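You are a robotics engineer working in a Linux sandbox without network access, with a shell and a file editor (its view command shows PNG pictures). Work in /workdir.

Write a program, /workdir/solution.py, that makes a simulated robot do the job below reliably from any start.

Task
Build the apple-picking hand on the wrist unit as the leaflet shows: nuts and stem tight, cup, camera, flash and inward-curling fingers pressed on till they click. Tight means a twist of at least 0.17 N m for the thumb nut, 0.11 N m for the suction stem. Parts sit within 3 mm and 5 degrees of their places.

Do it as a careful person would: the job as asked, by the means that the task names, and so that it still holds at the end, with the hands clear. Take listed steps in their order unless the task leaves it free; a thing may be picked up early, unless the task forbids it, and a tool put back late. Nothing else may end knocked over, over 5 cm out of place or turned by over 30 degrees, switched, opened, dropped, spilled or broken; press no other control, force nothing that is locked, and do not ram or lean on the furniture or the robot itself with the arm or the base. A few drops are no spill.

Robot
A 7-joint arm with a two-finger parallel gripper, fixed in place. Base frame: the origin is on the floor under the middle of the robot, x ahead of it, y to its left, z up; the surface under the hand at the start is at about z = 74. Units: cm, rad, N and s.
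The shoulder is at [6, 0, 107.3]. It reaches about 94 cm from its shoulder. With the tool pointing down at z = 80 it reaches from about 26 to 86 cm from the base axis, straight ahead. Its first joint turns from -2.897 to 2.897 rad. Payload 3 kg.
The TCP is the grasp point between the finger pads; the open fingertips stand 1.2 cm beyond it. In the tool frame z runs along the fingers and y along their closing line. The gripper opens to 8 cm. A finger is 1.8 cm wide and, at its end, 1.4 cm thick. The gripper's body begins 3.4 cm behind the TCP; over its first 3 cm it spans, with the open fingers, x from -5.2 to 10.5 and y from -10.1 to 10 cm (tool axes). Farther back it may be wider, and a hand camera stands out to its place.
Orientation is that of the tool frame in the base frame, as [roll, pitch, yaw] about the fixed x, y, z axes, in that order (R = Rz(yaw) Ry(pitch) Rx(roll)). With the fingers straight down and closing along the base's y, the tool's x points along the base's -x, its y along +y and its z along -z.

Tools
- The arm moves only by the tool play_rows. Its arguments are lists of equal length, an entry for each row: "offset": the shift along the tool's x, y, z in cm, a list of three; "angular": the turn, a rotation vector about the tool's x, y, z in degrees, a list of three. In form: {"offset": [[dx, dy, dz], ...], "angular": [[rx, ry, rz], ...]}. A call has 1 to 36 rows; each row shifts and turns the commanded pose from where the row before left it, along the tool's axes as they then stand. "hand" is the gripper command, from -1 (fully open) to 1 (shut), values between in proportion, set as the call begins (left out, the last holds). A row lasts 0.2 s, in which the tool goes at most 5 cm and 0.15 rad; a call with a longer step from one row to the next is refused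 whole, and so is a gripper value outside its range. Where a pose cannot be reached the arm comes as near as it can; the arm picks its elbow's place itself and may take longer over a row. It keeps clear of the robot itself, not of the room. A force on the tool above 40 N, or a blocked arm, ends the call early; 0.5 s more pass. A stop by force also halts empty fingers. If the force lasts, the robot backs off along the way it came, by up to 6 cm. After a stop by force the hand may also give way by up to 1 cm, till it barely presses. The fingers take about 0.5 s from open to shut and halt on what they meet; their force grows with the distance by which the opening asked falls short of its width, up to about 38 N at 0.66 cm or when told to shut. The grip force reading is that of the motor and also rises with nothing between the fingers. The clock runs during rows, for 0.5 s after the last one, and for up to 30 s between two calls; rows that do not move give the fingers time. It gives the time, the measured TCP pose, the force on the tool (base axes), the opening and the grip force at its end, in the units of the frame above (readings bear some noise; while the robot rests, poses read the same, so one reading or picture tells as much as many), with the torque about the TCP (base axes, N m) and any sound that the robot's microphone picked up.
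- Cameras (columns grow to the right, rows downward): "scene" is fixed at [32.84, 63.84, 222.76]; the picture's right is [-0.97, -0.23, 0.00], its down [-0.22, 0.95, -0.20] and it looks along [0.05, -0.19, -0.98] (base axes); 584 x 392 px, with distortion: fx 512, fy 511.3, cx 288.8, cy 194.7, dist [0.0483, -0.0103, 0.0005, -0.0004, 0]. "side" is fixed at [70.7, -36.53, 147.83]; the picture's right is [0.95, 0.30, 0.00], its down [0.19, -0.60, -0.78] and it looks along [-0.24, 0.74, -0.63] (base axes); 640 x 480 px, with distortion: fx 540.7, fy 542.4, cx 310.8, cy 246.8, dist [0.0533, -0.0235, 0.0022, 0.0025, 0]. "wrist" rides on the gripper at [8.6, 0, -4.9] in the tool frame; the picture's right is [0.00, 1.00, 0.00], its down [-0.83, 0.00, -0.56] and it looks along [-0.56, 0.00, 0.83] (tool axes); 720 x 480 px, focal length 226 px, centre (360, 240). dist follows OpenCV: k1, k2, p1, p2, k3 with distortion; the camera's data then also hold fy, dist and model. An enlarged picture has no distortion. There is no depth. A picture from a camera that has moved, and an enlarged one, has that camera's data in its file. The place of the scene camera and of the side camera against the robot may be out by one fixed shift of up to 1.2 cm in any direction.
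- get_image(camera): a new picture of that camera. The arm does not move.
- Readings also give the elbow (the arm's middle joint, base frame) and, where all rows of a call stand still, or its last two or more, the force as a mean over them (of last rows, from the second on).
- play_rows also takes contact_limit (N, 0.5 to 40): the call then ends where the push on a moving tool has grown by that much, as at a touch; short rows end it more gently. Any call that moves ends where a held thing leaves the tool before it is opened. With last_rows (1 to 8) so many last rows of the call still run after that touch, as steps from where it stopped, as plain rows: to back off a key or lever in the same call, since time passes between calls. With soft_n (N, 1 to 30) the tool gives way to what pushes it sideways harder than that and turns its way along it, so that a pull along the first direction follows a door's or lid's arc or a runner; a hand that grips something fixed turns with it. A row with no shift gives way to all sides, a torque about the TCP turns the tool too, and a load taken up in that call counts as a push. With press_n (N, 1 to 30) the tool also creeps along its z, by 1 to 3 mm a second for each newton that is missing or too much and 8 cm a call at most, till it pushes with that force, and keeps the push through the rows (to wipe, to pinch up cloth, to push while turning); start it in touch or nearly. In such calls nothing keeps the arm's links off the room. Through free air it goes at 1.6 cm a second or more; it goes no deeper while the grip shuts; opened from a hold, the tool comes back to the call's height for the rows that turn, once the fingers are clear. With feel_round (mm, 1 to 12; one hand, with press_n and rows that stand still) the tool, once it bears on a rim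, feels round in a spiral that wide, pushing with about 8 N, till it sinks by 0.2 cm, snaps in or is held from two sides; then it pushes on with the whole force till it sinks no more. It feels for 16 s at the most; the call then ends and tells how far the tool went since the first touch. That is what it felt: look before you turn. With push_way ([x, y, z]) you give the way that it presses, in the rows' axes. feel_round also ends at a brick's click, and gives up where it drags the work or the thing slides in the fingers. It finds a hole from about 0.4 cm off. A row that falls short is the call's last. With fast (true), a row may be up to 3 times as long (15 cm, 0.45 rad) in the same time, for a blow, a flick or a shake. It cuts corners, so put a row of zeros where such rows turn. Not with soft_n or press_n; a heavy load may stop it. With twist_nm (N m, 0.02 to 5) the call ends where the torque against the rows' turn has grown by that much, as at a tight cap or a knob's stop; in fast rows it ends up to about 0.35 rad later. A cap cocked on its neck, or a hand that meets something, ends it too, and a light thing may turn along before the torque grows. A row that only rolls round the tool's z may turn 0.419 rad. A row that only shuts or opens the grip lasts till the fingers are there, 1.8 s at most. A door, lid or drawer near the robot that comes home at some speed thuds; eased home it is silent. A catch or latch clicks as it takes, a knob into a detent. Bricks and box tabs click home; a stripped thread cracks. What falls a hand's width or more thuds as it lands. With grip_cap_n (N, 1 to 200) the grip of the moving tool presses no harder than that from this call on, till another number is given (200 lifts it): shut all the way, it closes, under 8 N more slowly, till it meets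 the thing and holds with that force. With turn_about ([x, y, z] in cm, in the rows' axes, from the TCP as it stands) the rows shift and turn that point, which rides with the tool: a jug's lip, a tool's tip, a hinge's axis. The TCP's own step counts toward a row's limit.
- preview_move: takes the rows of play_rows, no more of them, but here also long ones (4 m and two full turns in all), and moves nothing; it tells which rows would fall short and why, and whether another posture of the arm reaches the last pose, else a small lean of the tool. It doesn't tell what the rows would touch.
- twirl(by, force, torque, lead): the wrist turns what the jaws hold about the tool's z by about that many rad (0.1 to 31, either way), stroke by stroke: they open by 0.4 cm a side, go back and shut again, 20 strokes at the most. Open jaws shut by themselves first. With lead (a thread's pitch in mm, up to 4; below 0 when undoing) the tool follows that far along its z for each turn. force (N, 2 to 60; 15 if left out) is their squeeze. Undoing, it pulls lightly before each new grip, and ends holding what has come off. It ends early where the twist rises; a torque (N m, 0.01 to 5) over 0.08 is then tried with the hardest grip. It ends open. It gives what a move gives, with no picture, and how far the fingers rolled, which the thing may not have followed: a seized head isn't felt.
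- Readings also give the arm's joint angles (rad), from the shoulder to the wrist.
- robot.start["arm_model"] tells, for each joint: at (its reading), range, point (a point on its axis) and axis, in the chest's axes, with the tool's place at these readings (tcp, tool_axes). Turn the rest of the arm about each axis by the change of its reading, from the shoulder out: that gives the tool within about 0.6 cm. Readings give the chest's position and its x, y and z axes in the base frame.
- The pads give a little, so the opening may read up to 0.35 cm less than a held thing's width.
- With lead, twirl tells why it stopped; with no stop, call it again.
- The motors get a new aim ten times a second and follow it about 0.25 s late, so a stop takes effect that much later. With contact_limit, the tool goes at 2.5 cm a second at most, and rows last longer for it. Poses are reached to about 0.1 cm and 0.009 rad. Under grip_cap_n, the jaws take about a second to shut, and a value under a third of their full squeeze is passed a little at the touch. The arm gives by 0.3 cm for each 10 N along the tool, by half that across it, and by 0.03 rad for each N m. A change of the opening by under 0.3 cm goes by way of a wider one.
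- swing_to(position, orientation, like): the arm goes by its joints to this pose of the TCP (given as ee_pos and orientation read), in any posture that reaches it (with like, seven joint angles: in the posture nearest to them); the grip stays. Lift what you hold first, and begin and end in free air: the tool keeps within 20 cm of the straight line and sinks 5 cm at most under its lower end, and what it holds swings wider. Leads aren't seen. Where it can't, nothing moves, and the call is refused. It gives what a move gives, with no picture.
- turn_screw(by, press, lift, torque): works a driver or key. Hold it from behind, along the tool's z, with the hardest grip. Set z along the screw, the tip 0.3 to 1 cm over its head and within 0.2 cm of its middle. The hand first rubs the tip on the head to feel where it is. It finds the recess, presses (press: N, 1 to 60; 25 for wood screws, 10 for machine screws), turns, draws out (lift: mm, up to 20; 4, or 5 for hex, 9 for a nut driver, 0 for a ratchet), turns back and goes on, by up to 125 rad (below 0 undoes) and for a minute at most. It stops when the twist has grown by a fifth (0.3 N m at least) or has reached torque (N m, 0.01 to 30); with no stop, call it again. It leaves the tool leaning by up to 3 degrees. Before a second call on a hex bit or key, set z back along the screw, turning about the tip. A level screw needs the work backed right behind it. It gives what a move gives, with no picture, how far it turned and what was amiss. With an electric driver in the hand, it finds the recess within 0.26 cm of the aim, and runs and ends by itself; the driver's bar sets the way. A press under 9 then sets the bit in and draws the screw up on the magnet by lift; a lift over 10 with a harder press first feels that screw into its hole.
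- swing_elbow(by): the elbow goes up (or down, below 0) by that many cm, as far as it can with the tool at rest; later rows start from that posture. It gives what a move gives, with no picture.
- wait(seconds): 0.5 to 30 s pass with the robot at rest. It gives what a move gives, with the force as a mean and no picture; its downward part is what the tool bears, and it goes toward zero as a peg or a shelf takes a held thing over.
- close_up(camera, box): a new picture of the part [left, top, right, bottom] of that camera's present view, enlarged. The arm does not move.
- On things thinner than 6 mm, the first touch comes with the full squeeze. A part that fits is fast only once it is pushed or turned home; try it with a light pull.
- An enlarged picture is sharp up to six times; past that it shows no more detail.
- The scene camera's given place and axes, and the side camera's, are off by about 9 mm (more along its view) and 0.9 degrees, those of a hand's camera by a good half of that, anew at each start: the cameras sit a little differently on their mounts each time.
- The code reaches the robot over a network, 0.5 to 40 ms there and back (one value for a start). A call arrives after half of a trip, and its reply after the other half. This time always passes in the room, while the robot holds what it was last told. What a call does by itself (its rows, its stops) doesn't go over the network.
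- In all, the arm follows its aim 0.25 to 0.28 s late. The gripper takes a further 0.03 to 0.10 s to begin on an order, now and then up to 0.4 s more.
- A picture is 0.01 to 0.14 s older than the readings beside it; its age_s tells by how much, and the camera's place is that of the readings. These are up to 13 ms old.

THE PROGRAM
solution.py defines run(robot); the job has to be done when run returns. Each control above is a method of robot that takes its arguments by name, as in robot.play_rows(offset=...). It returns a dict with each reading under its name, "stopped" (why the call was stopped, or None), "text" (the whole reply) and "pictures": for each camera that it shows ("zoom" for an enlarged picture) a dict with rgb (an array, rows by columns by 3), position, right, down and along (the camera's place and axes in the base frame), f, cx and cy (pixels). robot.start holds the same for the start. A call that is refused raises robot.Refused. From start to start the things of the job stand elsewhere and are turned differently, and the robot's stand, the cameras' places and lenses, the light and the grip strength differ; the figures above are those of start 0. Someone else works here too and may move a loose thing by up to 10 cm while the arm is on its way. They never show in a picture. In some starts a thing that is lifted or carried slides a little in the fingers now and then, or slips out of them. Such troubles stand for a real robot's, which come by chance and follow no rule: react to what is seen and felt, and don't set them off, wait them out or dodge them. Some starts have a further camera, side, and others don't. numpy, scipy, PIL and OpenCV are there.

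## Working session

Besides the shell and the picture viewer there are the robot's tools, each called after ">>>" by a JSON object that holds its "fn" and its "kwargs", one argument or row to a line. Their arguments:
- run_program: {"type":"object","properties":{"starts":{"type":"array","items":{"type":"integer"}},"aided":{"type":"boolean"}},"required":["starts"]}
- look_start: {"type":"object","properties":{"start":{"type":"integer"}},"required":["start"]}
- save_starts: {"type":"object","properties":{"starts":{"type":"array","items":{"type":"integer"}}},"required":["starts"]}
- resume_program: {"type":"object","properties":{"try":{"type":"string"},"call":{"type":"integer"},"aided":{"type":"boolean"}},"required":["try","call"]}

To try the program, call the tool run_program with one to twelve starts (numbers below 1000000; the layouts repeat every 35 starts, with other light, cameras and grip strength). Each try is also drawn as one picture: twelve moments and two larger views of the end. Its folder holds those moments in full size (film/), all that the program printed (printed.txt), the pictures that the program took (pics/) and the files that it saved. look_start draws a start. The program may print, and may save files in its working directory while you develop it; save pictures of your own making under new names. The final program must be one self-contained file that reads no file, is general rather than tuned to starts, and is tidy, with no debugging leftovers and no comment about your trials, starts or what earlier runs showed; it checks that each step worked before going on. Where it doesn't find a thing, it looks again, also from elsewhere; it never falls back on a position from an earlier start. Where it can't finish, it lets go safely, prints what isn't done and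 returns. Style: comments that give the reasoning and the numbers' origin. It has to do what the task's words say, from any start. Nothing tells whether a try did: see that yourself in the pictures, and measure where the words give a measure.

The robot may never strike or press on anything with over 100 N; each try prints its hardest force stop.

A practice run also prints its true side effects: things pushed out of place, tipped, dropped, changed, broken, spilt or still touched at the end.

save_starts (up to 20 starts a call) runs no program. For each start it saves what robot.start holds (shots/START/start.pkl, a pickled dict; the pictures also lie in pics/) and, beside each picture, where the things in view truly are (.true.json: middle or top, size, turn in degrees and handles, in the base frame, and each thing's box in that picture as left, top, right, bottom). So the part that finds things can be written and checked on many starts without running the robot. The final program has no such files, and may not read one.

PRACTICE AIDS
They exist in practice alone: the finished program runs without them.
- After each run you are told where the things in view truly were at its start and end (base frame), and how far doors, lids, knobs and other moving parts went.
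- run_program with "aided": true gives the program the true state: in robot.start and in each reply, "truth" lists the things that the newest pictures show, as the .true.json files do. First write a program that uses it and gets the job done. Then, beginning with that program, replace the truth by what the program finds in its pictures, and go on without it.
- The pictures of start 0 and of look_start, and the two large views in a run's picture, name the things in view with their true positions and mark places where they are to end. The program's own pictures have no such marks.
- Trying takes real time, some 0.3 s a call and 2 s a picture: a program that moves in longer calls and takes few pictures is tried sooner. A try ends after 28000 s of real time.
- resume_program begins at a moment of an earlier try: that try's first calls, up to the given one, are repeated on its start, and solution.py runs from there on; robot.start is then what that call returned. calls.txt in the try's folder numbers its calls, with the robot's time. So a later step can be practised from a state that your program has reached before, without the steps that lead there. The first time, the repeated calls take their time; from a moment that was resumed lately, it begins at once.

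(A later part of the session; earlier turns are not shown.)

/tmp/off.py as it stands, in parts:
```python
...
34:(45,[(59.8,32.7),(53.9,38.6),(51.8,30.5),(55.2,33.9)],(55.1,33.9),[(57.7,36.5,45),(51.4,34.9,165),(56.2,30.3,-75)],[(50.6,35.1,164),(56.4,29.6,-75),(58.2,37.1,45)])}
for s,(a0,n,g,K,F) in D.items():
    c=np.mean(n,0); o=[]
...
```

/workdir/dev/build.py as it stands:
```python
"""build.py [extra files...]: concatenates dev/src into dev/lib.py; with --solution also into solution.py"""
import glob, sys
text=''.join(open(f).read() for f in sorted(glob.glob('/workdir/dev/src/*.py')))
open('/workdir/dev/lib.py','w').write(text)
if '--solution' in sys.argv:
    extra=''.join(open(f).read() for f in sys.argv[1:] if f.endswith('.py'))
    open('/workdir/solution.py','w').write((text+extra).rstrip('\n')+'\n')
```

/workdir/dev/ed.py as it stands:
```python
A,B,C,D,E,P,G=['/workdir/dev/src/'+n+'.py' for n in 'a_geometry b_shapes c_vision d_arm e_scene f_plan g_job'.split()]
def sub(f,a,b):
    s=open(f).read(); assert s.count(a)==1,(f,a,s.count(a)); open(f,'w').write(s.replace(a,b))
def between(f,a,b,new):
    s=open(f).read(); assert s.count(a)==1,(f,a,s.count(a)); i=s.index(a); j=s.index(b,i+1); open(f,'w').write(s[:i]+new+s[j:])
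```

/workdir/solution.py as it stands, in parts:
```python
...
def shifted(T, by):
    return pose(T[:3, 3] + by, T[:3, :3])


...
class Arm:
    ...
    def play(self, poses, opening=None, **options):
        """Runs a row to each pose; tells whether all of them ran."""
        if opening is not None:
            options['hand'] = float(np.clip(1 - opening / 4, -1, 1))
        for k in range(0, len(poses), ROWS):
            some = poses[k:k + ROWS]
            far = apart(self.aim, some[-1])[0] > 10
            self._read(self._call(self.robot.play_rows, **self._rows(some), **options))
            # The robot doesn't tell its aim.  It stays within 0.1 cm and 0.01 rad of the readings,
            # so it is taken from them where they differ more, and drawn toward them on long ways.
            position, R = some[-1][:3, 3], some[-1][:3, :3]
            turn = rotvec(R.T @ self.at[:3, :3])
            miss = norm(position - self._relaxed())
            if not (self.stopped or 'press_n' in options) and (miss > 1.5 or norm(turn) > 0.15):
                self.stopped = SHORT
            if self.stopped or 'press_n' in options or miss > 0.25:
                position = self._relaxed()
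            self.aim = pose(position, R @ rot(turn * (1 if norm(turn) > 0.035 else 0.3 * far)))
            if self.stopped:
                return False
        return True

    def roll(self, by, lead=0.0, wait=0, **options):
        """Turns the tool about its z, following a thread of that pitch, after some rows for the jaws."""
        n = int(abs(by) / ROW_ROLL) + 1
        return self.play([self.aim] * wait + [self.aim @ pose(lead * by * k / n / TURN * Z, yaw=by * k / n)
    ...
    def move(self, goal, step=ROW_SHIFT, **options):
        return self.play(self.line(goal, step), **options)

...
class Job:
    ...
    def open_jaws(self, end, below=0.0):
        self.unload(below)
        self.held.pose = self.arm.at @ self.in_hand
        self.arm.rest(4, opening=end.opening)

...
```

```bash
cd /workdir/dev; cp -r src ../bak/src_1905; cat > e2.py <<'E'
from ed import *
sub(G,'''            return False
        if not seat.click:
            self.open_jaws(plan.put)
''','''            return False
        if seat.aside:                          # a channel has 0.25 cm of play toward the gear, but only 0.08 outward
            arm.move(shifted(arm.aim, 0.12 * plan.put.part[:3, 0]))
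        if not seat.click:
            self.open_jaws(plan.put)
''')
E
python3 e2.py; cd ..; python3 dev/build.py --solution; python3 dev/lint.py | grep -v "unused  undefined  shadows"; diff bak/clean_1755.py solution.py; cp solution.py bak/clean_1910.py; ls runs | sed 's/.*start//' | sort -nu | tr '\n' ' '
```

```text
never read: ['_']
long: [] lines 2361
2206a2207,2208
>         if seat.aside:                          # a channel has 0.25 cm of play toward the gear, but only 0.08 outward
>             arm.move(shifted(arm.aim, 0.12 * plan.put.part[:3, 0]))
0 1 2 3 4 5 6 7 8 9 10 11 12 13 14 15 16 17 18 19 20 21 22 23 24 25 26 27 28 29 30 31 32 33 34 35 36 37 38 39 40 41 42 43 44 45 46 47 48 49 50 51 52 53 54 55 57 59 70 71 72 74 75 76 77 78 79 80 81 82 83 84 85 86 88 94 105 113 129 
```

>>> {"fn": "run_program", "kwargs": {
  "starts": [141,146,151,157,162,60,63,64,68,69]
}}

```text
start 141: the program ran to its end; ended at 991 s after 657 calls; force stops 1, the hardest at 40 N; side effects: none; picture: runs/036_start141/film.png
truly, at the start (base frame, cm): drive gear middle [57.9, 35.5, 74.8], turned 52.0 degrees; knuckle block middle [22.2, 43.9, 75.9], turned -46.0 degrees; knuckle block middle [6.9, 57.1, 75.9], turned -146.0 degrees; knuckle block middle [31.6, 26.4, 75.9], turned 167.0 degrees; three-armed cover middle [31.4, 70.8, 75.1], turned -17.0 degrees; thumb nut middle [54.8, 42.0, 75.2], turned 37.0 degrees; thumb nut middle [53.1, 23.5, 75.2], turned 47.0 degrees; thumb nut middle [60.8, -0.8, 75.2], turned 62.0 degrees; suction stem middle [24.8, 59.0, 75.6], turned 109.0 degrees; suction cup middle [10.8, 42.0, 75.4], turned -90.0 degrees; fruit camera middle [75.8, 5.4, 75.6], turned -1.0 degrees; flash head middle [62.5, 21.4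, 75.6], turned 9.0 degrees; curved finger middle [67.1, 38.0, 79.4], turned 153.0 degrees; curved finger middle [43.3, 20.5, 79.4], turned 27.0 degrees; curved finger middle [53.5, 18.0, 79.4], turned 61.0 degrees; peg board middle [70.0, 24.0, 75.1], turned -45.0 degrees
truly, at the end (base frame, cm): drive gear middle [44.5, 37.5, 80.6], turned 97.0 degrees; knuckle block middle [40.9, 38.5, 81.7], turned 165.0 degrees; knuckle block middle [45.6, 33.8, 81.7], turned -75.0 degrees; knuckle block middle [47.2, 40.1, 81.7], turned 45.0 degrees; three-armed cover middle [43.7, 36.5, 82.5], turned -45.0 degrees; thumb nut middle [49.2, 36.2, 83.3], turned -99.0 degrees; thumb nut middle [43.3, 42.1, 83.3], turned 44.0 degrees; thumb nut middle [41.2, 34.1, 83.3], turned 73.0 degrees; suction stem middle [44.6, 37.5, 85.3], turned 50.0 degrees; suction cup middle [44.6, 37.5, 87.4], turned -135.0 degrees; fruit camera middle [37.7, 44.3, 80.3], turned -45.0 degrees; flash head middle [51.4, 30.6, 80.2], turned 54.0 degrees; curved finger middle [45.8, 33.1, 87.6], turned -76.0 degrees; curved finger middle [47.8, 40.7, 87.6], turned 45.0 degrees; curved finger middle [40.1, 38.7, 87.6], turned 165.0 degrees
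knuckle block: a knuckle block had to be found again
The hand is built.

start 146: the program ran to its end; ended at 1236 s after 817 calls; force stops 0; side effects: none; picture: runs/036_start146/film.png
truly, at the start (base frame, cm): drive gear middle [27.6, 43.1, 74.8], turned -87.0 degrees; knuckle block middle [54.6, 50.6, 75.9], turned -114.0 degrees; knuckle block middle [25.2, 53.6, 75.9], turned -5.0 degrees; knuckle block middle [42.7, 58.4, 75.9], turned -19.0 degrees; three-armed cover middle [34.1, 67.1, 75.1], turned 178.0 degrees; thumb nut middle [54.5, 41.0, 75.2], turned -153.0 degrees; thumb nut middle [55.9, 34.1, 75.2], turned 87.0 degrees; thumb nut middle [27.3, 28.0, 75.2], turned 78.0 degrees; suction stem middle [24.9, 70.8, 75.6], turned -44.0 degrees; suction cup middle [31.1, 48.9, 75.4], turned 75.0 degrees; fruit camera middle [38.6, 3.2, 75.6], turned 164.0 degrees; flash head middle [47.0, 28.7, 75.6], turned 53.0 degrees; curved finger middle [54.8, 29.5, 79.4], turned -92.0 degrees; curved finger middle [46.5, 16.8, 75.0], turned -95.0 degrees; curved finger middle [44.7, 22.0, 79.4], turned -37.0 degrees; peg board middle [56.5, 16.5, 75.1], turned -96.0 degrees
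truly, at the end (base frame, cm): drive gear middle [43.0, 45.0, 80.6], turned -57.0 degrees; knuckle block middle [46.8, 45.0, 81.7], turned 0.0 degrees; knuckle block middle [41.2, 48.1, 81.7], turned 120.0 degrees; knuckle block middle [41.1, 41.6, 81.7], turned -120.0 degrees; three-armed cover middle [43.6, 46.1, 82.5], turned 150.0 degrees; thumb nut middle [45.4, 40.8, 83.3], turned 109.0 degrees; thumb nut middle [45.4, 49.2, 83.3], turned 132.0 degrees; thumb nut middle [38.2, 45.0, 83.3], turned 114.0 degrees; suction stem middle [43.0, 45.0, 85.3], turned -70.0 degrees; suction cup middle [43.0, 45.0, 87.4], turned 45.0 degrees; fruit camera middle [43.0, 54.7, 80.3], turned -90.0 degrees; flash head middle [43.0, 35.3, 80.2], turned 114.0 degrees; curved finger middle [40.8, 48.8, 87.6], turned 121.0 degrees; curved finger middle [47.6, 45.0, 87.6], turned -1.0 degrees; curved finger middle [40.7, 40.9, 87.6], turned -119.0 degrees
knuckle block: stopped while travelling: stopped in row 2: the held thing left the tool; the commanded pose is now the measured one
knuckle block: stopped while travelling: stopped in row 10: the held thing left the tool; the commanded pose is now the measured one
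knuckle block: stopped while rising: stopped in row 1: the held thing left the tool; the commanded pose is now the measured one
knuckle block: a knuckle block had to be found again
curved finger: stopped while travelling: stopped in row 20: the held thing left the tool; the commanded pose is now the measured one
The hand is built.

start 151: the program ran to its end; ended at 1196 s after 782 calls; force stops 0; side effects: none; picture: runs/036_start151/film.png
truly, at the start (base frame, cm): drive gear middle [33.5, 47.4, 74.8], turned -117.0 degrees; knuckle block middle [61.4, 37.5, 75.9], turned 171.0 degrees; knuckle block middle [59.2, 45.7, 75.9], turned -15.0 degrees; knuckle block middle [52.7, 49.1, 75.9], turned 33.0 degrees; three-armed cover middle [44.4, 56.1, 75.1], turned 160.0 degrees; thumb nut middle [48.9, 7.6, 75.2], turned 95.0 degrees; thumb nut middle [81.3, 21.7, 75.2], turned -40.0 degrees; thumb nut middle [52.3, 20.8, 75.2], turned 29.0 degrees; suction stem middle [25.7, 44.0, 75.6], turned -153.0 degrees; suction cup middle [38.3, 68.5, 75.4], turned 81.0 degrees; fruit camera middle [65.1, 12.8, 75.6], turned -12.0 degrees; flash head middle [53.6, 1.9, 75.6], turned -107.0 degrees; curved finger middle [74.7, 32.4, 75.4], turned 38.0 degrees; curved finger middle [69.9, 7.9, 79.4], turned 13.0 degrees; curved finger middle [66.4, 39.5, 79.4], turned 147.0 degrees; peg board middle [71.6, 21.9, 75.1], turned -47.0 degrees
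truly, at the end (base frame, cm): drive gear middle [48.1, 33.9, 80.6], turned -157.0 degrees; knuckle block middle [50.8, 36.6, 81.7], turned 45.0 degrees; knuckle block middle [49.0, 30.3, 81.7], turned -75.0 degrees; knuckle block middle [44.5, 34.9, 81.7], turned 165.0 degrees; three-armed cover middle [49.2, 33.6, 82.5], turned 75.0 degrees; thumb nut middle [46.8, 38.6, 83.3], turned 93.0 degrees; thumb nut middle [44.7, 30.5, 83.3], turned -47.0 degrees; thumb nut middle [52.7, 32.7, 83.3], turned 0.0 degrees; suction stem middle [48.1, 33.9, 85.3], turned -179.0 degrees; suction cup middle [48.1, 33.9, 87.4], turned 81.0 degrees; fruit camera middle [41.2, 40.8, 80.3], turned -45.0 degrees; flash head middle [54.9, 27.1, 80.2], turned -47.0 degrees; curved finger middle [43.7, 35.1, 87.6], turned 166.0 degrees; curved finger middle [49.2, 29.5, 87.6], turned -74.0 degrees; curved finger middle [51.3, 37.1, 87.6], turned 44.0 degrees; peg board middle [71.6, 21.9, 75.1], turned -47.0 degrees
drive gear: stopped while rising: stopped in row 3: the held thing left the tool; the commanded pose is now the measured one
suction cup: stopped while travelling: stopped in row 10: the held thing left the tool; the commanded pose is now the measured one
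The hand is built.

start 157: the program ran to its end; ended at 999 s after 660 calls; force stops 0; side effects: none; picture: runs/036_start157/film.png
truly, at the start (base frame, cm): drive gear middle [34.6, 55.7, 74.8], turned 137.0 degrees; knuckle block middle [61.5, 60.0, 75.9], turned -49.0 degrees; knuckle block middle [52.5, 49.9, 75.9], turned -84.0 degrees; knuckle block middle [45.1, 44.5, 75.9], turned 36.0 degrees; three-armed cover middle [34.7, 69.4, 75.1], turned -41.0 degrees; thumb nut middle [64.4, 29.5, 75.2], turned -42.0 degrees; thumb nut middle [75.4, 15.4, 75.2], turned -145.0 degrees; thumb nut middle [72.5, 5.6, 75.2], turned 37.0 degrees; suction stem middle [56.0, 62.1, 75.6], turned -101.0 degrees; suction cup middle [43.9, 52.2, 75.4], turned 68.0 degrees; fruit camera middle [45.6, 36.5, 75.6], turned -128.0 degrees; flash head middle [65.3, 21.3, 75.6], turned 174.0 degrees; curved finger middle [78.8, 6.1, 79.4], turned -71.0 degrees; curved finger middle [70.2, 52.2, 79.4], turned 88.0 degrees; curved finger middle [93.3, 14.1, 79.4], turned 170.0 degrees
truly, at the end (base frame, cm): drive gear middle [62.2, 41.0, 80.6], turned 107.0 degrees; knuckle block middle [63.3, 37.3, 81.7], turned -75.0 degrees; knuckle block middle [64.8, 43.6, 81.7], turned 45.0 degrees; knuckle block middle [58.5, 42.0, 81.7], turned 165.0 degrees; three-armed cover middle [61.4, 40.2, 82.5], turned -45.0 degrees; thumb nut middle [66.9, 39.8, 83.3], turned -46.0 degrees; thumb nut middle [61.0, 45.6, 83.3], turned -156.0 degrees; thumb nut middle [58.8, 37.6, 83.3], turned 35.0 degrees; suction stem middle [62.2, 41.0, 85.3], turned 144.0 degrees; suction cup middle [62.2, 41.0, 87.4], turned 39.0 degrees; fruit camera middle [55.4, 47.9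, 80.3], turned 137.0 degrees; flash head middle [69.1, 34.1, 80.2], turned -140.0 degrees; curved finger middle [57.7, 42.2, 87.6], turned 164.0 degrees; curved finger middle [65.4, 44.1, 87.6], turned 45.0 degrees; curved finger middle [63.5, 36.5, 87.6], turned -73.0 degrees
The hand is built.

start 162: the program ran to its end; ended at 998 s after 659 calls; force stops 0; side effects: none; picture: runs/036_start162/film.png
truly, at the start (base frame, cm): drive gear middle [75.4, 33.8, 74.8], turned 177.0 degrees; knuckle block middle [34.5, 49.5, 75.9], turned 41.0 degrees; knuckle block middle [36.6, 66.8, 75.9], turned 166.0 degrees; knuckle block middle [29.1, 51.9, 75.9], turned -125.0 degrees; three-armed cover middle [52.9, 63.9, 75.1], turned 52.0 degrees; thumb nut middle [61.1, 15.0, 75.2], turned -163.0 degrees; thumb nut middle [45.9, 31.8, 75.2], turned -96.0 degrees; thumb nut middle [79.9, 39.4, 75.2], turned -33.0 degrees; suction stem middle [39.0, 44.1, 75.6], turned 121.0 degrees; suction cup middle [24.0, 54.4, 75.4], turned -149.0 degrees; fruit camera middle [64.9, 48.3, 75.6], turned 65.0 degrees; flash head middle [71.9, 15.1, 75.6], turned -71.0 degrees; curved finger middle [59.1, 50.8, 79.4], turned 68.0 degrees; curved finger middle [87.1, 13.7, 79.4], turned -54.0 degrees; curved finger middle [72.8, 25.4, 79.4], turned -78.0 degrees
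truly, at the end (base frame, cm): drive gear middle [58.7, 37.5, 80.6], turned -152.0 degrees; knuckle block middle [61.3, 40.0, 81.7], turned 45.0 degrees; knuckle block middle [59.7, 33.8, 81.7], turned -75.0 degrees; knuckle block middle [55.0, 38.4, 81.7], turned 165.0 degrees; three-armed cover middle [59.8, 37.1, 82.5], turned 75.0 degrees; thumb nut middle [55.3, 34.1, 83.3], turned 176.0 degrees; thumb nut middle [63.3, 36.2, 83.3], turned -73.0 degrees; thumb nut middle [57.5, 42.1, 83.3], turned -12.0 degrees; suction stem middle [58.7, 37.5, 85.3], turned 102.0 degrees; suction cup middle [58.7, 37.5, 87.4], turned 166.0 degrees; fruit camera middle [51.8, 44.3, 80.3], turned -45.0 degrees; flash head middle [65.6, 30.6, 80.2], turned -27.0 degrees; curved finger middle [61.8, 40.6, 87.6], turned 45.0 degrees; curved finger middle [59.9, 33.0, 87.6], turned -75.0 degrees; curved finger middle [54.2, 38.6, 87.6], turned 165.0 degrees
fruit camera: stopped while travelling: stopped in row 18: the held thing left the tool; the commanded pose is now the measured one
The hand is built.

start 60: the program ran to its end; ended at 957 s after 612 calls; force stops 0; side effects: none; picture: runs/036_start60/film.png
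truly, at the start (base frame, cm): drive gear middle [31.2, 68.5, 74.8], turned 25.0 degrees; knuckle block middle [18.7, 49.5, 75.9], turned 62.0 degrees; knuckle block middle [4.7, 48.4, 75.9], turned -130.0 degrees; knuckle block middle [20.4, 56.7, 75.9], turned -47.0 degrees; three-armed cover middle [34.1, 49.8, 75.1], turned -160.0 degrees; thumb nut middle [60.4, 13.9, 75.2], turned 45.0 degrees; thumb nut middle [52.4, 45.4, 75.2], turned -97.0 degrees; thumb nut middle [43.8, 19.6, 75.2], turned -40.0 degrees; suction stem middle [23.6, 31.1, 75.6], turned 116.0 degrees; suction cup middle [28.5, 61.5, 75.4], turned -43.0 degrees; fruit camera middle [61.9, 33.8, 75.6], turned -177.0 degrees; flash head middle [63.6, -3.3, 75.6], turned -136.0 degrees; curved finger middle [79.1, 9.0, 80.6], turned -141.0 degrees; curved finger middle [51.0, 20.4, 79.4], turned -63.0 degrees; curved finger middle [68.4, 31.7, 79.4], turned 69.0 degrees
truly, at the end (base frame, cm): drive gear middle [48.1, 33.9, 80.6], turned -20.0 degrees; knuckle block middle [50.8, 36.6, 81.7], turned 45.0 degrees; knuckle block middle [49.0, 30.2, 81.7], turned -75.0 degrees; knuckle block middle [44.5, 34.9, 81.7], turned 166.0 degrees; three-armed cover middle [47.8, 35.1, 82.5], turned -165.0 degrees; thumb nut middle [44.7, 30.5, 83.3], turned 76.0 degrees; thumb nut middle [52.7, 32.7, 83.3], turned 141.0 degrees; thumb nut middle [46.8, 38.6, 83.3], turned -16.0 degrees; suction stem middle [48.1, 33.9, 85.3], turned 167.0 degrees; suction cup middle [48.1, 33.9, 87.4], turned -76.0 degrees; fruit camera middle [41.2, 40.8, 80.3], turned -45.0 degrees; flash head middle [54.9, 27.1, 80.2], turned -76.0 degrees; curved finger middle [49.2, 29.4, 87.6], turned -75.0 degrees; curved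 finger middle [51.3, 37.2, 87.6], turned 45.0 degrees; curved finger middle [43.7, 35.1, 87.6], turned 166.0 degrees
thumb nut: stopped while lifting: stopped in row 1: the held thing left the tool; the commanded pose is now the measured one
The hand is built.

start 63: the program ran to its end; ended at 1018 s after 664 calls; force stops 0; side effects: none; picture: runs/036_start63/film.png
truly, at the start (base frame, cm): drive gear middle [37.8, 70.0, 74.8], turned -123.0 degrees; knuckle block middle [41.1, 14.4, 75.9], turned 151.0 degrees; knuckle block middle [34.9, 35.4, 75.9], turned 7.0 degrees; knuckle block middle [64.8, 53.2, 75.9], turned -43.0 degrees; three-armed cover middle [49.6, 54.4, 75.1], turned -134.0 degrees; thumb nut middle [46.8, 8.5, 75.2], turned -122.0 degrees; thumb nut middle [60.3, 33.9, 75.2], turned 119.0 degrees; thumb nut middle [33.9, 25.6, 75.2], turned -46.0 degrees; suction stem middle [27.7, 43.2, 75.6], turned -115.0 degrees; suction cup middle [41.9, 41.4, 75.4], turned -172.0 degrees; fruit camera middle [36.1, 7.0, 75.6], turned 145.0 degrees; flash head middle [27.8, 23.6, 75.6], turned -129.0 degrees; curved finger middle [64.6, 23.7, 79.4], turned 41.0 degrees; curved finger middle [30.7, 12.4, 79.4], turned -81.0 degrees; curved finger middle [62.7, 11.2, 79.4], turned 94.0 degrees
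truly, at the end (base frame, cm): drive gear middle [48.0, 30.0, 80.6], turned -138.0 degrees; knuckle block middle [46.1, 33.4, 81.7], turned 120.0 degrees; knuckle block middle [51.8, 30.0, 81.7], turned 0.0 degrees; knuckle block middle [46.2, 26.9, 81.7], turned -120.0 degrees; three-armed cover middle [48.5, 31.1, 82.5], turned 150.0 degrees; thumb nut middle [43.2, 30.0, 83.3], turned -170.0 degrees; thumb nut middle [50.4, 25.8, 83.3], turned -3.0 degrees; thumb nut middle [50.4, 34.2, 83.3], turned -20.0 degrees; suction stem middle [48.0, 30.0, 85.3], turned -120.0 degrees; suction cup middle [48.0, 30.0, 87.4], turned -67.0 degrees; fruit camera middle [48.0, 39.7, 80.3], turned -91.0 degrees; flash head middle [48.0, 20.3, 80.2], turned 126.0 degrees; curved finger middle [45.7, 34.1, 87.6], turned 119.0 degrees; curved finger middle [52.6, 30.0, 87.6], turned 0.0 degrees; curved finger middle [45.8, 26.2, 87.6], turned -119.0 degrees
knuckle block: stopped while travelling: stopped in row 4: the held thing left the tool; the commanded pose is now the measured one
The hand is built.

start 64: the program ran to its end; ended at 1259 s after 812 calls; force stops 0; side effects: none; picture: runs/036_start64/film.png
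truly, at the start (base frame, cm): drive gear middle [49.4, 47.6, 74.8], turned -73.0 degrees; knuckle block middle [47.7, 24.9, 75.9], turned -92.0 degrees; knuckle block middle [19.4, 46.6, 75.9], turned 113.0 degrees; knuckle block middle [29.7, 52.3, 75.9], turned -30.0 degrees; three-armed cover middle [35.7, 62.1, 75.1], turned -141.0 degrees; thumb nut middle [69.3, 6.6, 75.2], turned -177.0 degrees; thumb nut middle [41.5, 32.2, 75.2], turned 159.0 degrees; thumb nut middle [80.5, 33.3, 75.2], turned -144.0 degrees; suction stem middle [48.8, 40.1, 75.6], turned -58.0 degrees; suction cup middle [38.5, 41.9, 75.4], turned 13.0 degrees; fruit camera middle [72.8, 41.7, 75.6], turned 31.0 degrees; flash head middle [84.4, 18.7, 75.6], turned -29.0 degrees; curved finger middle [74.3, 2.3, 75.0], turned -16.0 degrees; curved finger middle [92.3, 28.1, 79.4], turned 3.0 degrees; curved finger middle [96.1, 6.8, 79.4], turned -68.0 degrees; peg board middle [74.8, 18.0, 75.1], turned -46.0 degrees
truly, at the end (base frame, cm): drive gear middle [62.3, 34.0, 80.6], turned -89.0 degrees; knuckle block middle [64.9, 36.5, 81.7], turned 45.0 degrees; knuckle block middle [63.2, 30.2, 81.7], turned -75.0 degrees; knuckle block middle [58.6, 34.9, 81.7], turned 164.0 degrees; three-armed cover middle [63.3, 33.6, 82.5], turned 75.0 degrees; thumb nut middle [58.8, 30.5, 83.3], turned -179.0 degrees; thumb nut middle [61.0, 38.6, 83.3], turned 112.0 degrees; thumb nut middle [66.9, 32.7, 83.3], turned 94.0 degrees; suction stem middle [62.2, 33.9, 85.3], turned 2.0 degrees; suction cup middle [62.2, 33.9, 87.4], turned -2.0 degrees; fruit camera middle [55.4, 40.8, 80.3], turned 135.0 degrees; flash head middle [69.1, 27.1, 80.2], turned 46.0 degrees; curved finger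 middle [65.5, 37.1, 87.6], turned 45.0 degrees; curved finger middle [57.8, 35.1, 87.6], turned 164.0 degrees; curved finger middle [63.4, 29.4, 87.6], turned -76.0 degrees; peg board middle [74.8, 18.0, 75.1], turned -46.0 degrees
curved finger: the curved finger is not seen in the fingers
The hand is built.

start 68: the program ran to its end; ended at 997 s after 664 calls; force stops 0; side effects: none; picture: runs/036_start68/film.png
truly, at the start (base frame, cm): drive gear middle [44.6, 25.1, 74.8], turned 154.0 degrees; knuckle block middle [34.6, 78.8, 75.9], turned -12.0 degrees; knuckle block middle [35.5, 46.9, 75.9], turned -23.0 degrees; knuckle block middle [11.9, 49.8, 75.9], turned -159.0 degrees; three-armed cover middle [32.2, 59.0, 75.1], turned -26.0 degrees; thumb nut middle [42.7, 17.8, 75.2], turned -148.0 degrees; thumb nut middle [34.0, 25.8, 75.2], turned -50.0 degrees; thumb nut middle [52.4, 16.0, 75.2], turned -95.0 degrees; suction stem middle [4.5, 58.8, 75.6], turned 42.0 degrees; suction cup middle [31.1, 30.8, 75.4], turned -176.0 degrees; fruit camera middle [59.8, 29.3, 75.6], turned -94.0 degrees; flash head middle [77.7, 14.3, 75.6], turned 122.0 degrees; curved finger middle [56.3, 38.6, 80.2], turned -16.0 degrees; curved finger middle [72.1, 12.8, 79.4], turned -173.0 degrees; curved finger middle [65.5, 13.6, 79.4], turned 50.0 degrees
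truly, at the end (base frame, cm): drive gear middle [48.1, 41.0, 80.6], turned -146.0 degrees; knuckle block middle [49.1, 37.3, 81.7], turned -75.0 degrees; knuckle block middle [50.7, 43.6, 81.7], turned 45.0 degrees; knuckle block middle [44.5, 41.9, 81.7], turned 165.0 degrees; three-armed cover middle [49.3, 40.7, 82.5], turned 75.0 degrees; thumb nut middle [46.8, 45.6, 83.3], turned 169.0 degrees; thumb nut middle [52.7, 39.8, 83.3], turned -51.0 degrees; thumb nut middle [44.7, 37.6, 83.3], turned -94.0 degrees; suction stem middle [48.1, 41.0, 85.3], turned -8.0 degrees; suction cup middle [48.1, 41.0, 87.4], turned -176.0 degrees; fruit camera middle [41.2, 47.9, 80.3], turned 136.0 degrees; flash head middle [54.9, 34.2, 80.2], turned -178.0 degrees; curved finger middle [51.3, 44.2, 87.6], turned 45.0 degrees; curved finger middle [49.3, 36.5, 87.6], turned -75.0 degrees; curved finger middle [43.8, 42.1, 87.6], turned 166.0 degrees; hand leaflet middle [59.1, 63.7, 87.3], turned -32.0 degrees
The hand is built.

start 69: the program ran to its end; ended at 1023 s after 677 calls; force stops 0; side effects: none; picture: runs/036_start69/film.png
truly, at the start (base frame, cm): drive gear middle [44.0, 26.5, 74.8], turned -84.0 degrees; knuckle block middle [57.1, 17.2, 75.9], turned -154.0 degrees; knuckle block middle [35.2, 43.7, 75.9], turned 127.0 degrees; knuckle block middle [21.3, 47.5, 75.9], turned 9.0 degrees; three-armed cover middle [46.5, 56.0, 75.1], turned -18.0 degrees; thumb nut middle [68.8, 39.8, 75.2], turned -8.0 degrees; thumb nut middle [53.6, 13.1, 75.2], turned -178.0 degrees; thumb nut middle [47.5, 12.0, 75.2], turned -150.0 degrees; suction stem middle [62.7, 45.3, 75.6], turned 137.0 degrees; suction cup middle [42.5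, 36.4, 75.4], turned 74.0 degrees; fruit camera middle [81.7, 8.7, 75.6], turned 179.0 degrees; flash head middle [60.6, 6.2, 75.6], turned 162.0 degrees; curved finger middle [70.2, 21.8, 79.4], turned 23.0 degrees; curved finger middle [74.5, 1.5, 79.4], turned 3.0 degrees; curved finger middle [62.1, 19.8, 79.4], turned 173.0 degrees
truly, at the end (base frame, cm): drive gear middle [55.2, 33.9, 80.6], turned -84.0 degrees; knuckle block middle [57.8, 36.5, 81.7], turned 45.0 degrees; knuckle block middle [51.4, 34.9, 81.7], turned 165.0 degrees; knuckle block middle [56.1, 30.3, 81.7], turned -75.0 degrees; three-armed cover middle [54.3, 33.0, 82.5], turned -45.0 degrees; thumb nut middle [59.8, 32.7, 83.3], turned 18.0 degrees; thumb nut middle [53.9, 38.6, 83.3], turned 179.0 degrees; thumb nut middle [51.8, 30.5, 83.3], turned 175.0 degrees; suction stem middle [55.2, 33.9, 85.3], turned -159.0 degrees; suction cup middle [55.2, 33.9, 87.4], turned 133.0 degrees; fruit camera middle [48.3, 40.8, 80.3], turned 135.0 degrees; flash head middle [62.0, 27.1, 80.2], turned -138.0 degrees; curved finger middle [50.7, 35.1, 87.6], turned 165.0 degrees; curved finger middle [56.4, 29.5, 87.6], turned -73.0 degrees; curved finger middle [58.4, 37.1, 87.6], turned 47.0 degrees
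knuckle block: a knuckle block had to be found again
The hand is built.
```

```bash
cd /workdir; cmp solution.py bak/clean_1910.py && cmp solution.py runs/036_start69/solution.py && echo "file is the one tried"; python3 - <<'E'
s=open('/tmp/off.py').read(); tail=s[s.index('for s,(a0'):]
import numpy as np
D={141:(45,[(49.2,36.2),(43.3,42.1),(41.2,34.1),(44.6,37.5)],(44.5,37.5),[(40.9,38.5,165),(45.6,33.8,-75),(47.2,40.1,45)],[(45.8,33.1,-76),(47.8,40.7,45),(40.1,38.7,165)]),
146:(0,[(43,45)],(43,45),[(46.8,45,0),(41.2,48.1,120),(41.1,41.6,-120)],[(40.8,48.8,121),(47.6,45,-1),(40.7,40.9,-119)]),
151:(45,[(46.8,38.6),(44.7,30.5),(52.7,32.7),(48.1,33.9)],(48.1,33.9),[(50.8,36.6,45),(49.0,30.3,-75),(44.5,34.9,165)],[(43.7,35.1,166),(49.2,29.5,-74),(51.3,37.1,44)]),
157:(45,[(66.9,39.8),(61.0,45.6),(58.8,37.6),(62.2,41.0)],(62.2,41.0),[(63.3,37.3,-75),(64.8,43.6,45),(58.5,42.0,165)],[(57.7,42.2,164),(65.4,44.1,45),(63.5,36.5,-73)]),
162:(45,[(55.3,34.1),(63.3,36.2),(57.5,42.1),(58.7,37.5)],(58.7,37.5),[(61.3,40.0,45),(59.7,33.8,-75),(55.0,38.4,165)],[(61.8,40.6,45),(59.9,33.0,-75),(54.2,38.6,165)]),
60:(45,[(44.7,30.5),(52.7,32.7),(46.8,38.6),(48.1,33.9)],(48.1,33.9),[(50.8,36.6,45),(49.0,30.2,-75),(44.5,34.9,166)],[(49.2,29.4,-75),(51.3,37.2,45),(43.7,35.1,166)]),
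63:(0,[(48,30)],(48,30),[(46.1,33.4,120),(51.8,30,0),(46.2,26.9,-120)],[(45.7,34.1,119),(52.6,30,0),(45.8,26.2,-119)]),
64:(45,[(58.8,30.5),(61.0,38.6),(66.9,32.7),(62.2,33.9)],(62.3,34.0),[(64.9,36.5,45),(63.2,30.2,-75),(58.6,34.9,164)],[(65.5,37.1,45),(57.8,35.1,164),(63.4,29.4,-76)]),
68:(45,[(46.8,45.6),(52.7,39.8),(44.7,37.6),(48.1,41.0)],(48.1,41.0),[(49.1,37.3,-75),(50.7,43.6,45),(44.5,41.9,165)],[(51.3,44.2,45),(49.3,36.5,-75),(43.8,42.1,166)]),
69:(45,[(59.8,32.7),(53.9,38.6),(51.8,30.5),(55.2,33.9)],(55.2,33.9),[(57.8,36.5,45),(51.4,34.9,165),(56.1,30.3,-75)],[(50.7,35.1,165),(56.4,29.5,-73),(58.4,37.1,47)])}
exec(tail)
E
grep -c -E "left the tool|has fallen" runs/036_start*/printed.txt; head -3 runs/036_start141/calls.txt | cut -c1-200; grep -n -i -E "force|40 N|stop" runs/036_start141/calls.txt | grep -v "as much as was asked" | cut -c1-220 | head -12
```

```text
file is the one tried
141 gear 0.8 | knuckles mm +0.4(0°) +0.4(0°) -0.9(0°) | fingers mm -0.8(1°) -0.4(0°) +0.5(0°)
146 gear 0.0 | knuckles mm -0.0(0°) -2.2(0°) +1.1(0°) | fingers mm -2.1(1°) +0.0(1°) +1.2(1°)
151 gear 0.4 | knuckles mm +0.4(0°) -0.7(0°) -1.0(0°) | fingers mm -0.7(1°) -0.7(1°) -0.8(1°)
157 gear 0.2 | knuckles mm +1.0(0°) -1.4(0°) +0.6(0°) | fingers mm +0.8(1°) -1.7(0°) +1.0(2°)
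162 gear 0.2 | knuckles mm -1.8(0°) +0.2(0°) +0.7(0°) | fingers mm -2.0(0°) +0.3(0°) +0.9(0°)
60 gear 0.4 | knuckles mm +0.4(0°) +0.8(0°) -1.0(1°) | fingers mm +1.0(0°) -0.4(0°) -0.7(1°)
63 gear 0.0 | knuckles mm +1.1(0°) -0.0(0°) -2.2(0°) | fingers mm +1.2(1°) +0.0(0°) -2.1(1°)
64 gear 1.1 | knuckles mm -1.1(0°) +0.6(0°) -0.5(1°) | fingers mm -0.8(0°) -0.2(1°) +0.8(1°)
68 gear 0.3 | knuckles mm +0.5(0°) -1.1(0°) -1.3(0°) | fingers mm -0.6(0°) +0.7(0°) -1.9(1°)
69 gear 0.4 | knuckles mm -1.3(0°) +1.0(0°) -0.7(0°) | fingers mm +0.4(0°) -0.4(2°) -0.8(2°)
runs/036_start141/printed.txt:0
runs/036_start146/printed.txt:4
runs/036_start151/printed.txt:2
runs/036_start157/printed.txt:0
runs/036_start162/printed.txt:1
runs/036_start60/printed.txt:1
runs/036_start63/printed.txt:1
runs/036_start64/printed.txt:0
runs/036_start68/printed.txt:0
runs/036_start69/printed.txt:0
1 5.5 s play_rows
2 5.5 s close_up
3 5.5 s close_up
```

View /workdir/runs/036_start141/film.png

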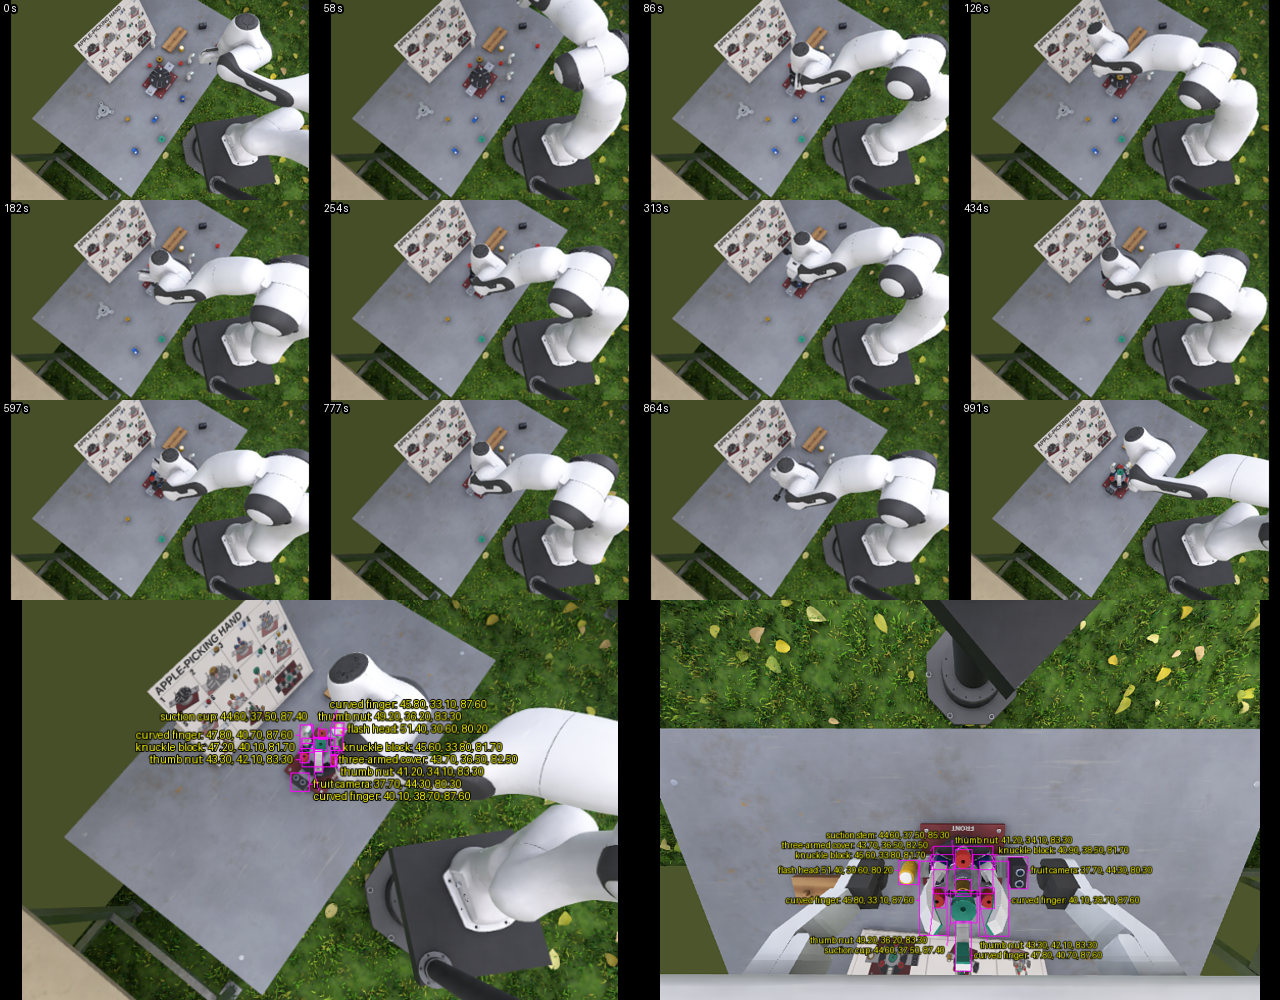

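View /workdir/runs/036_start64/film.png

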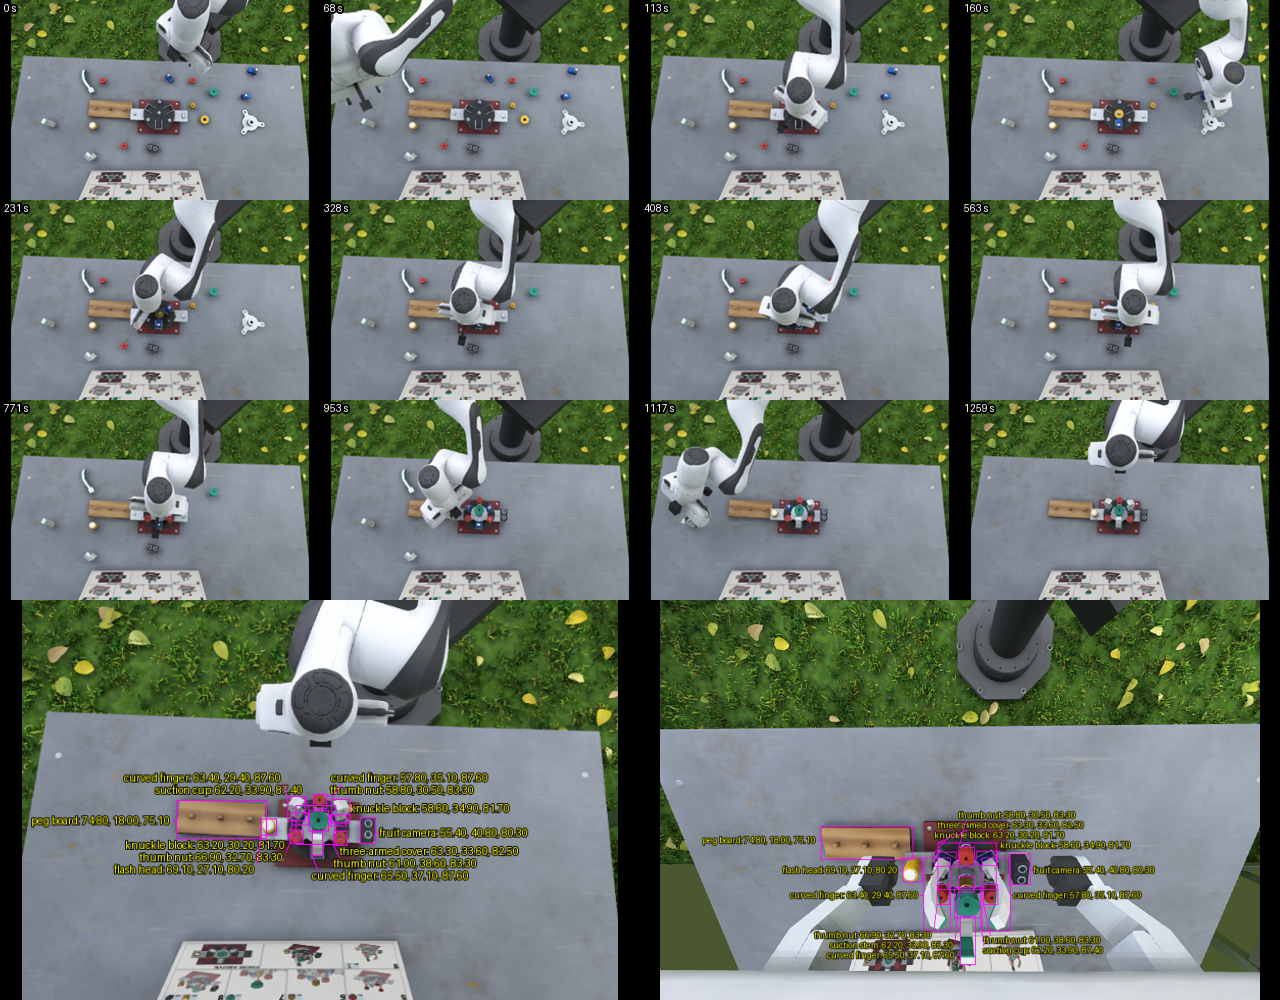

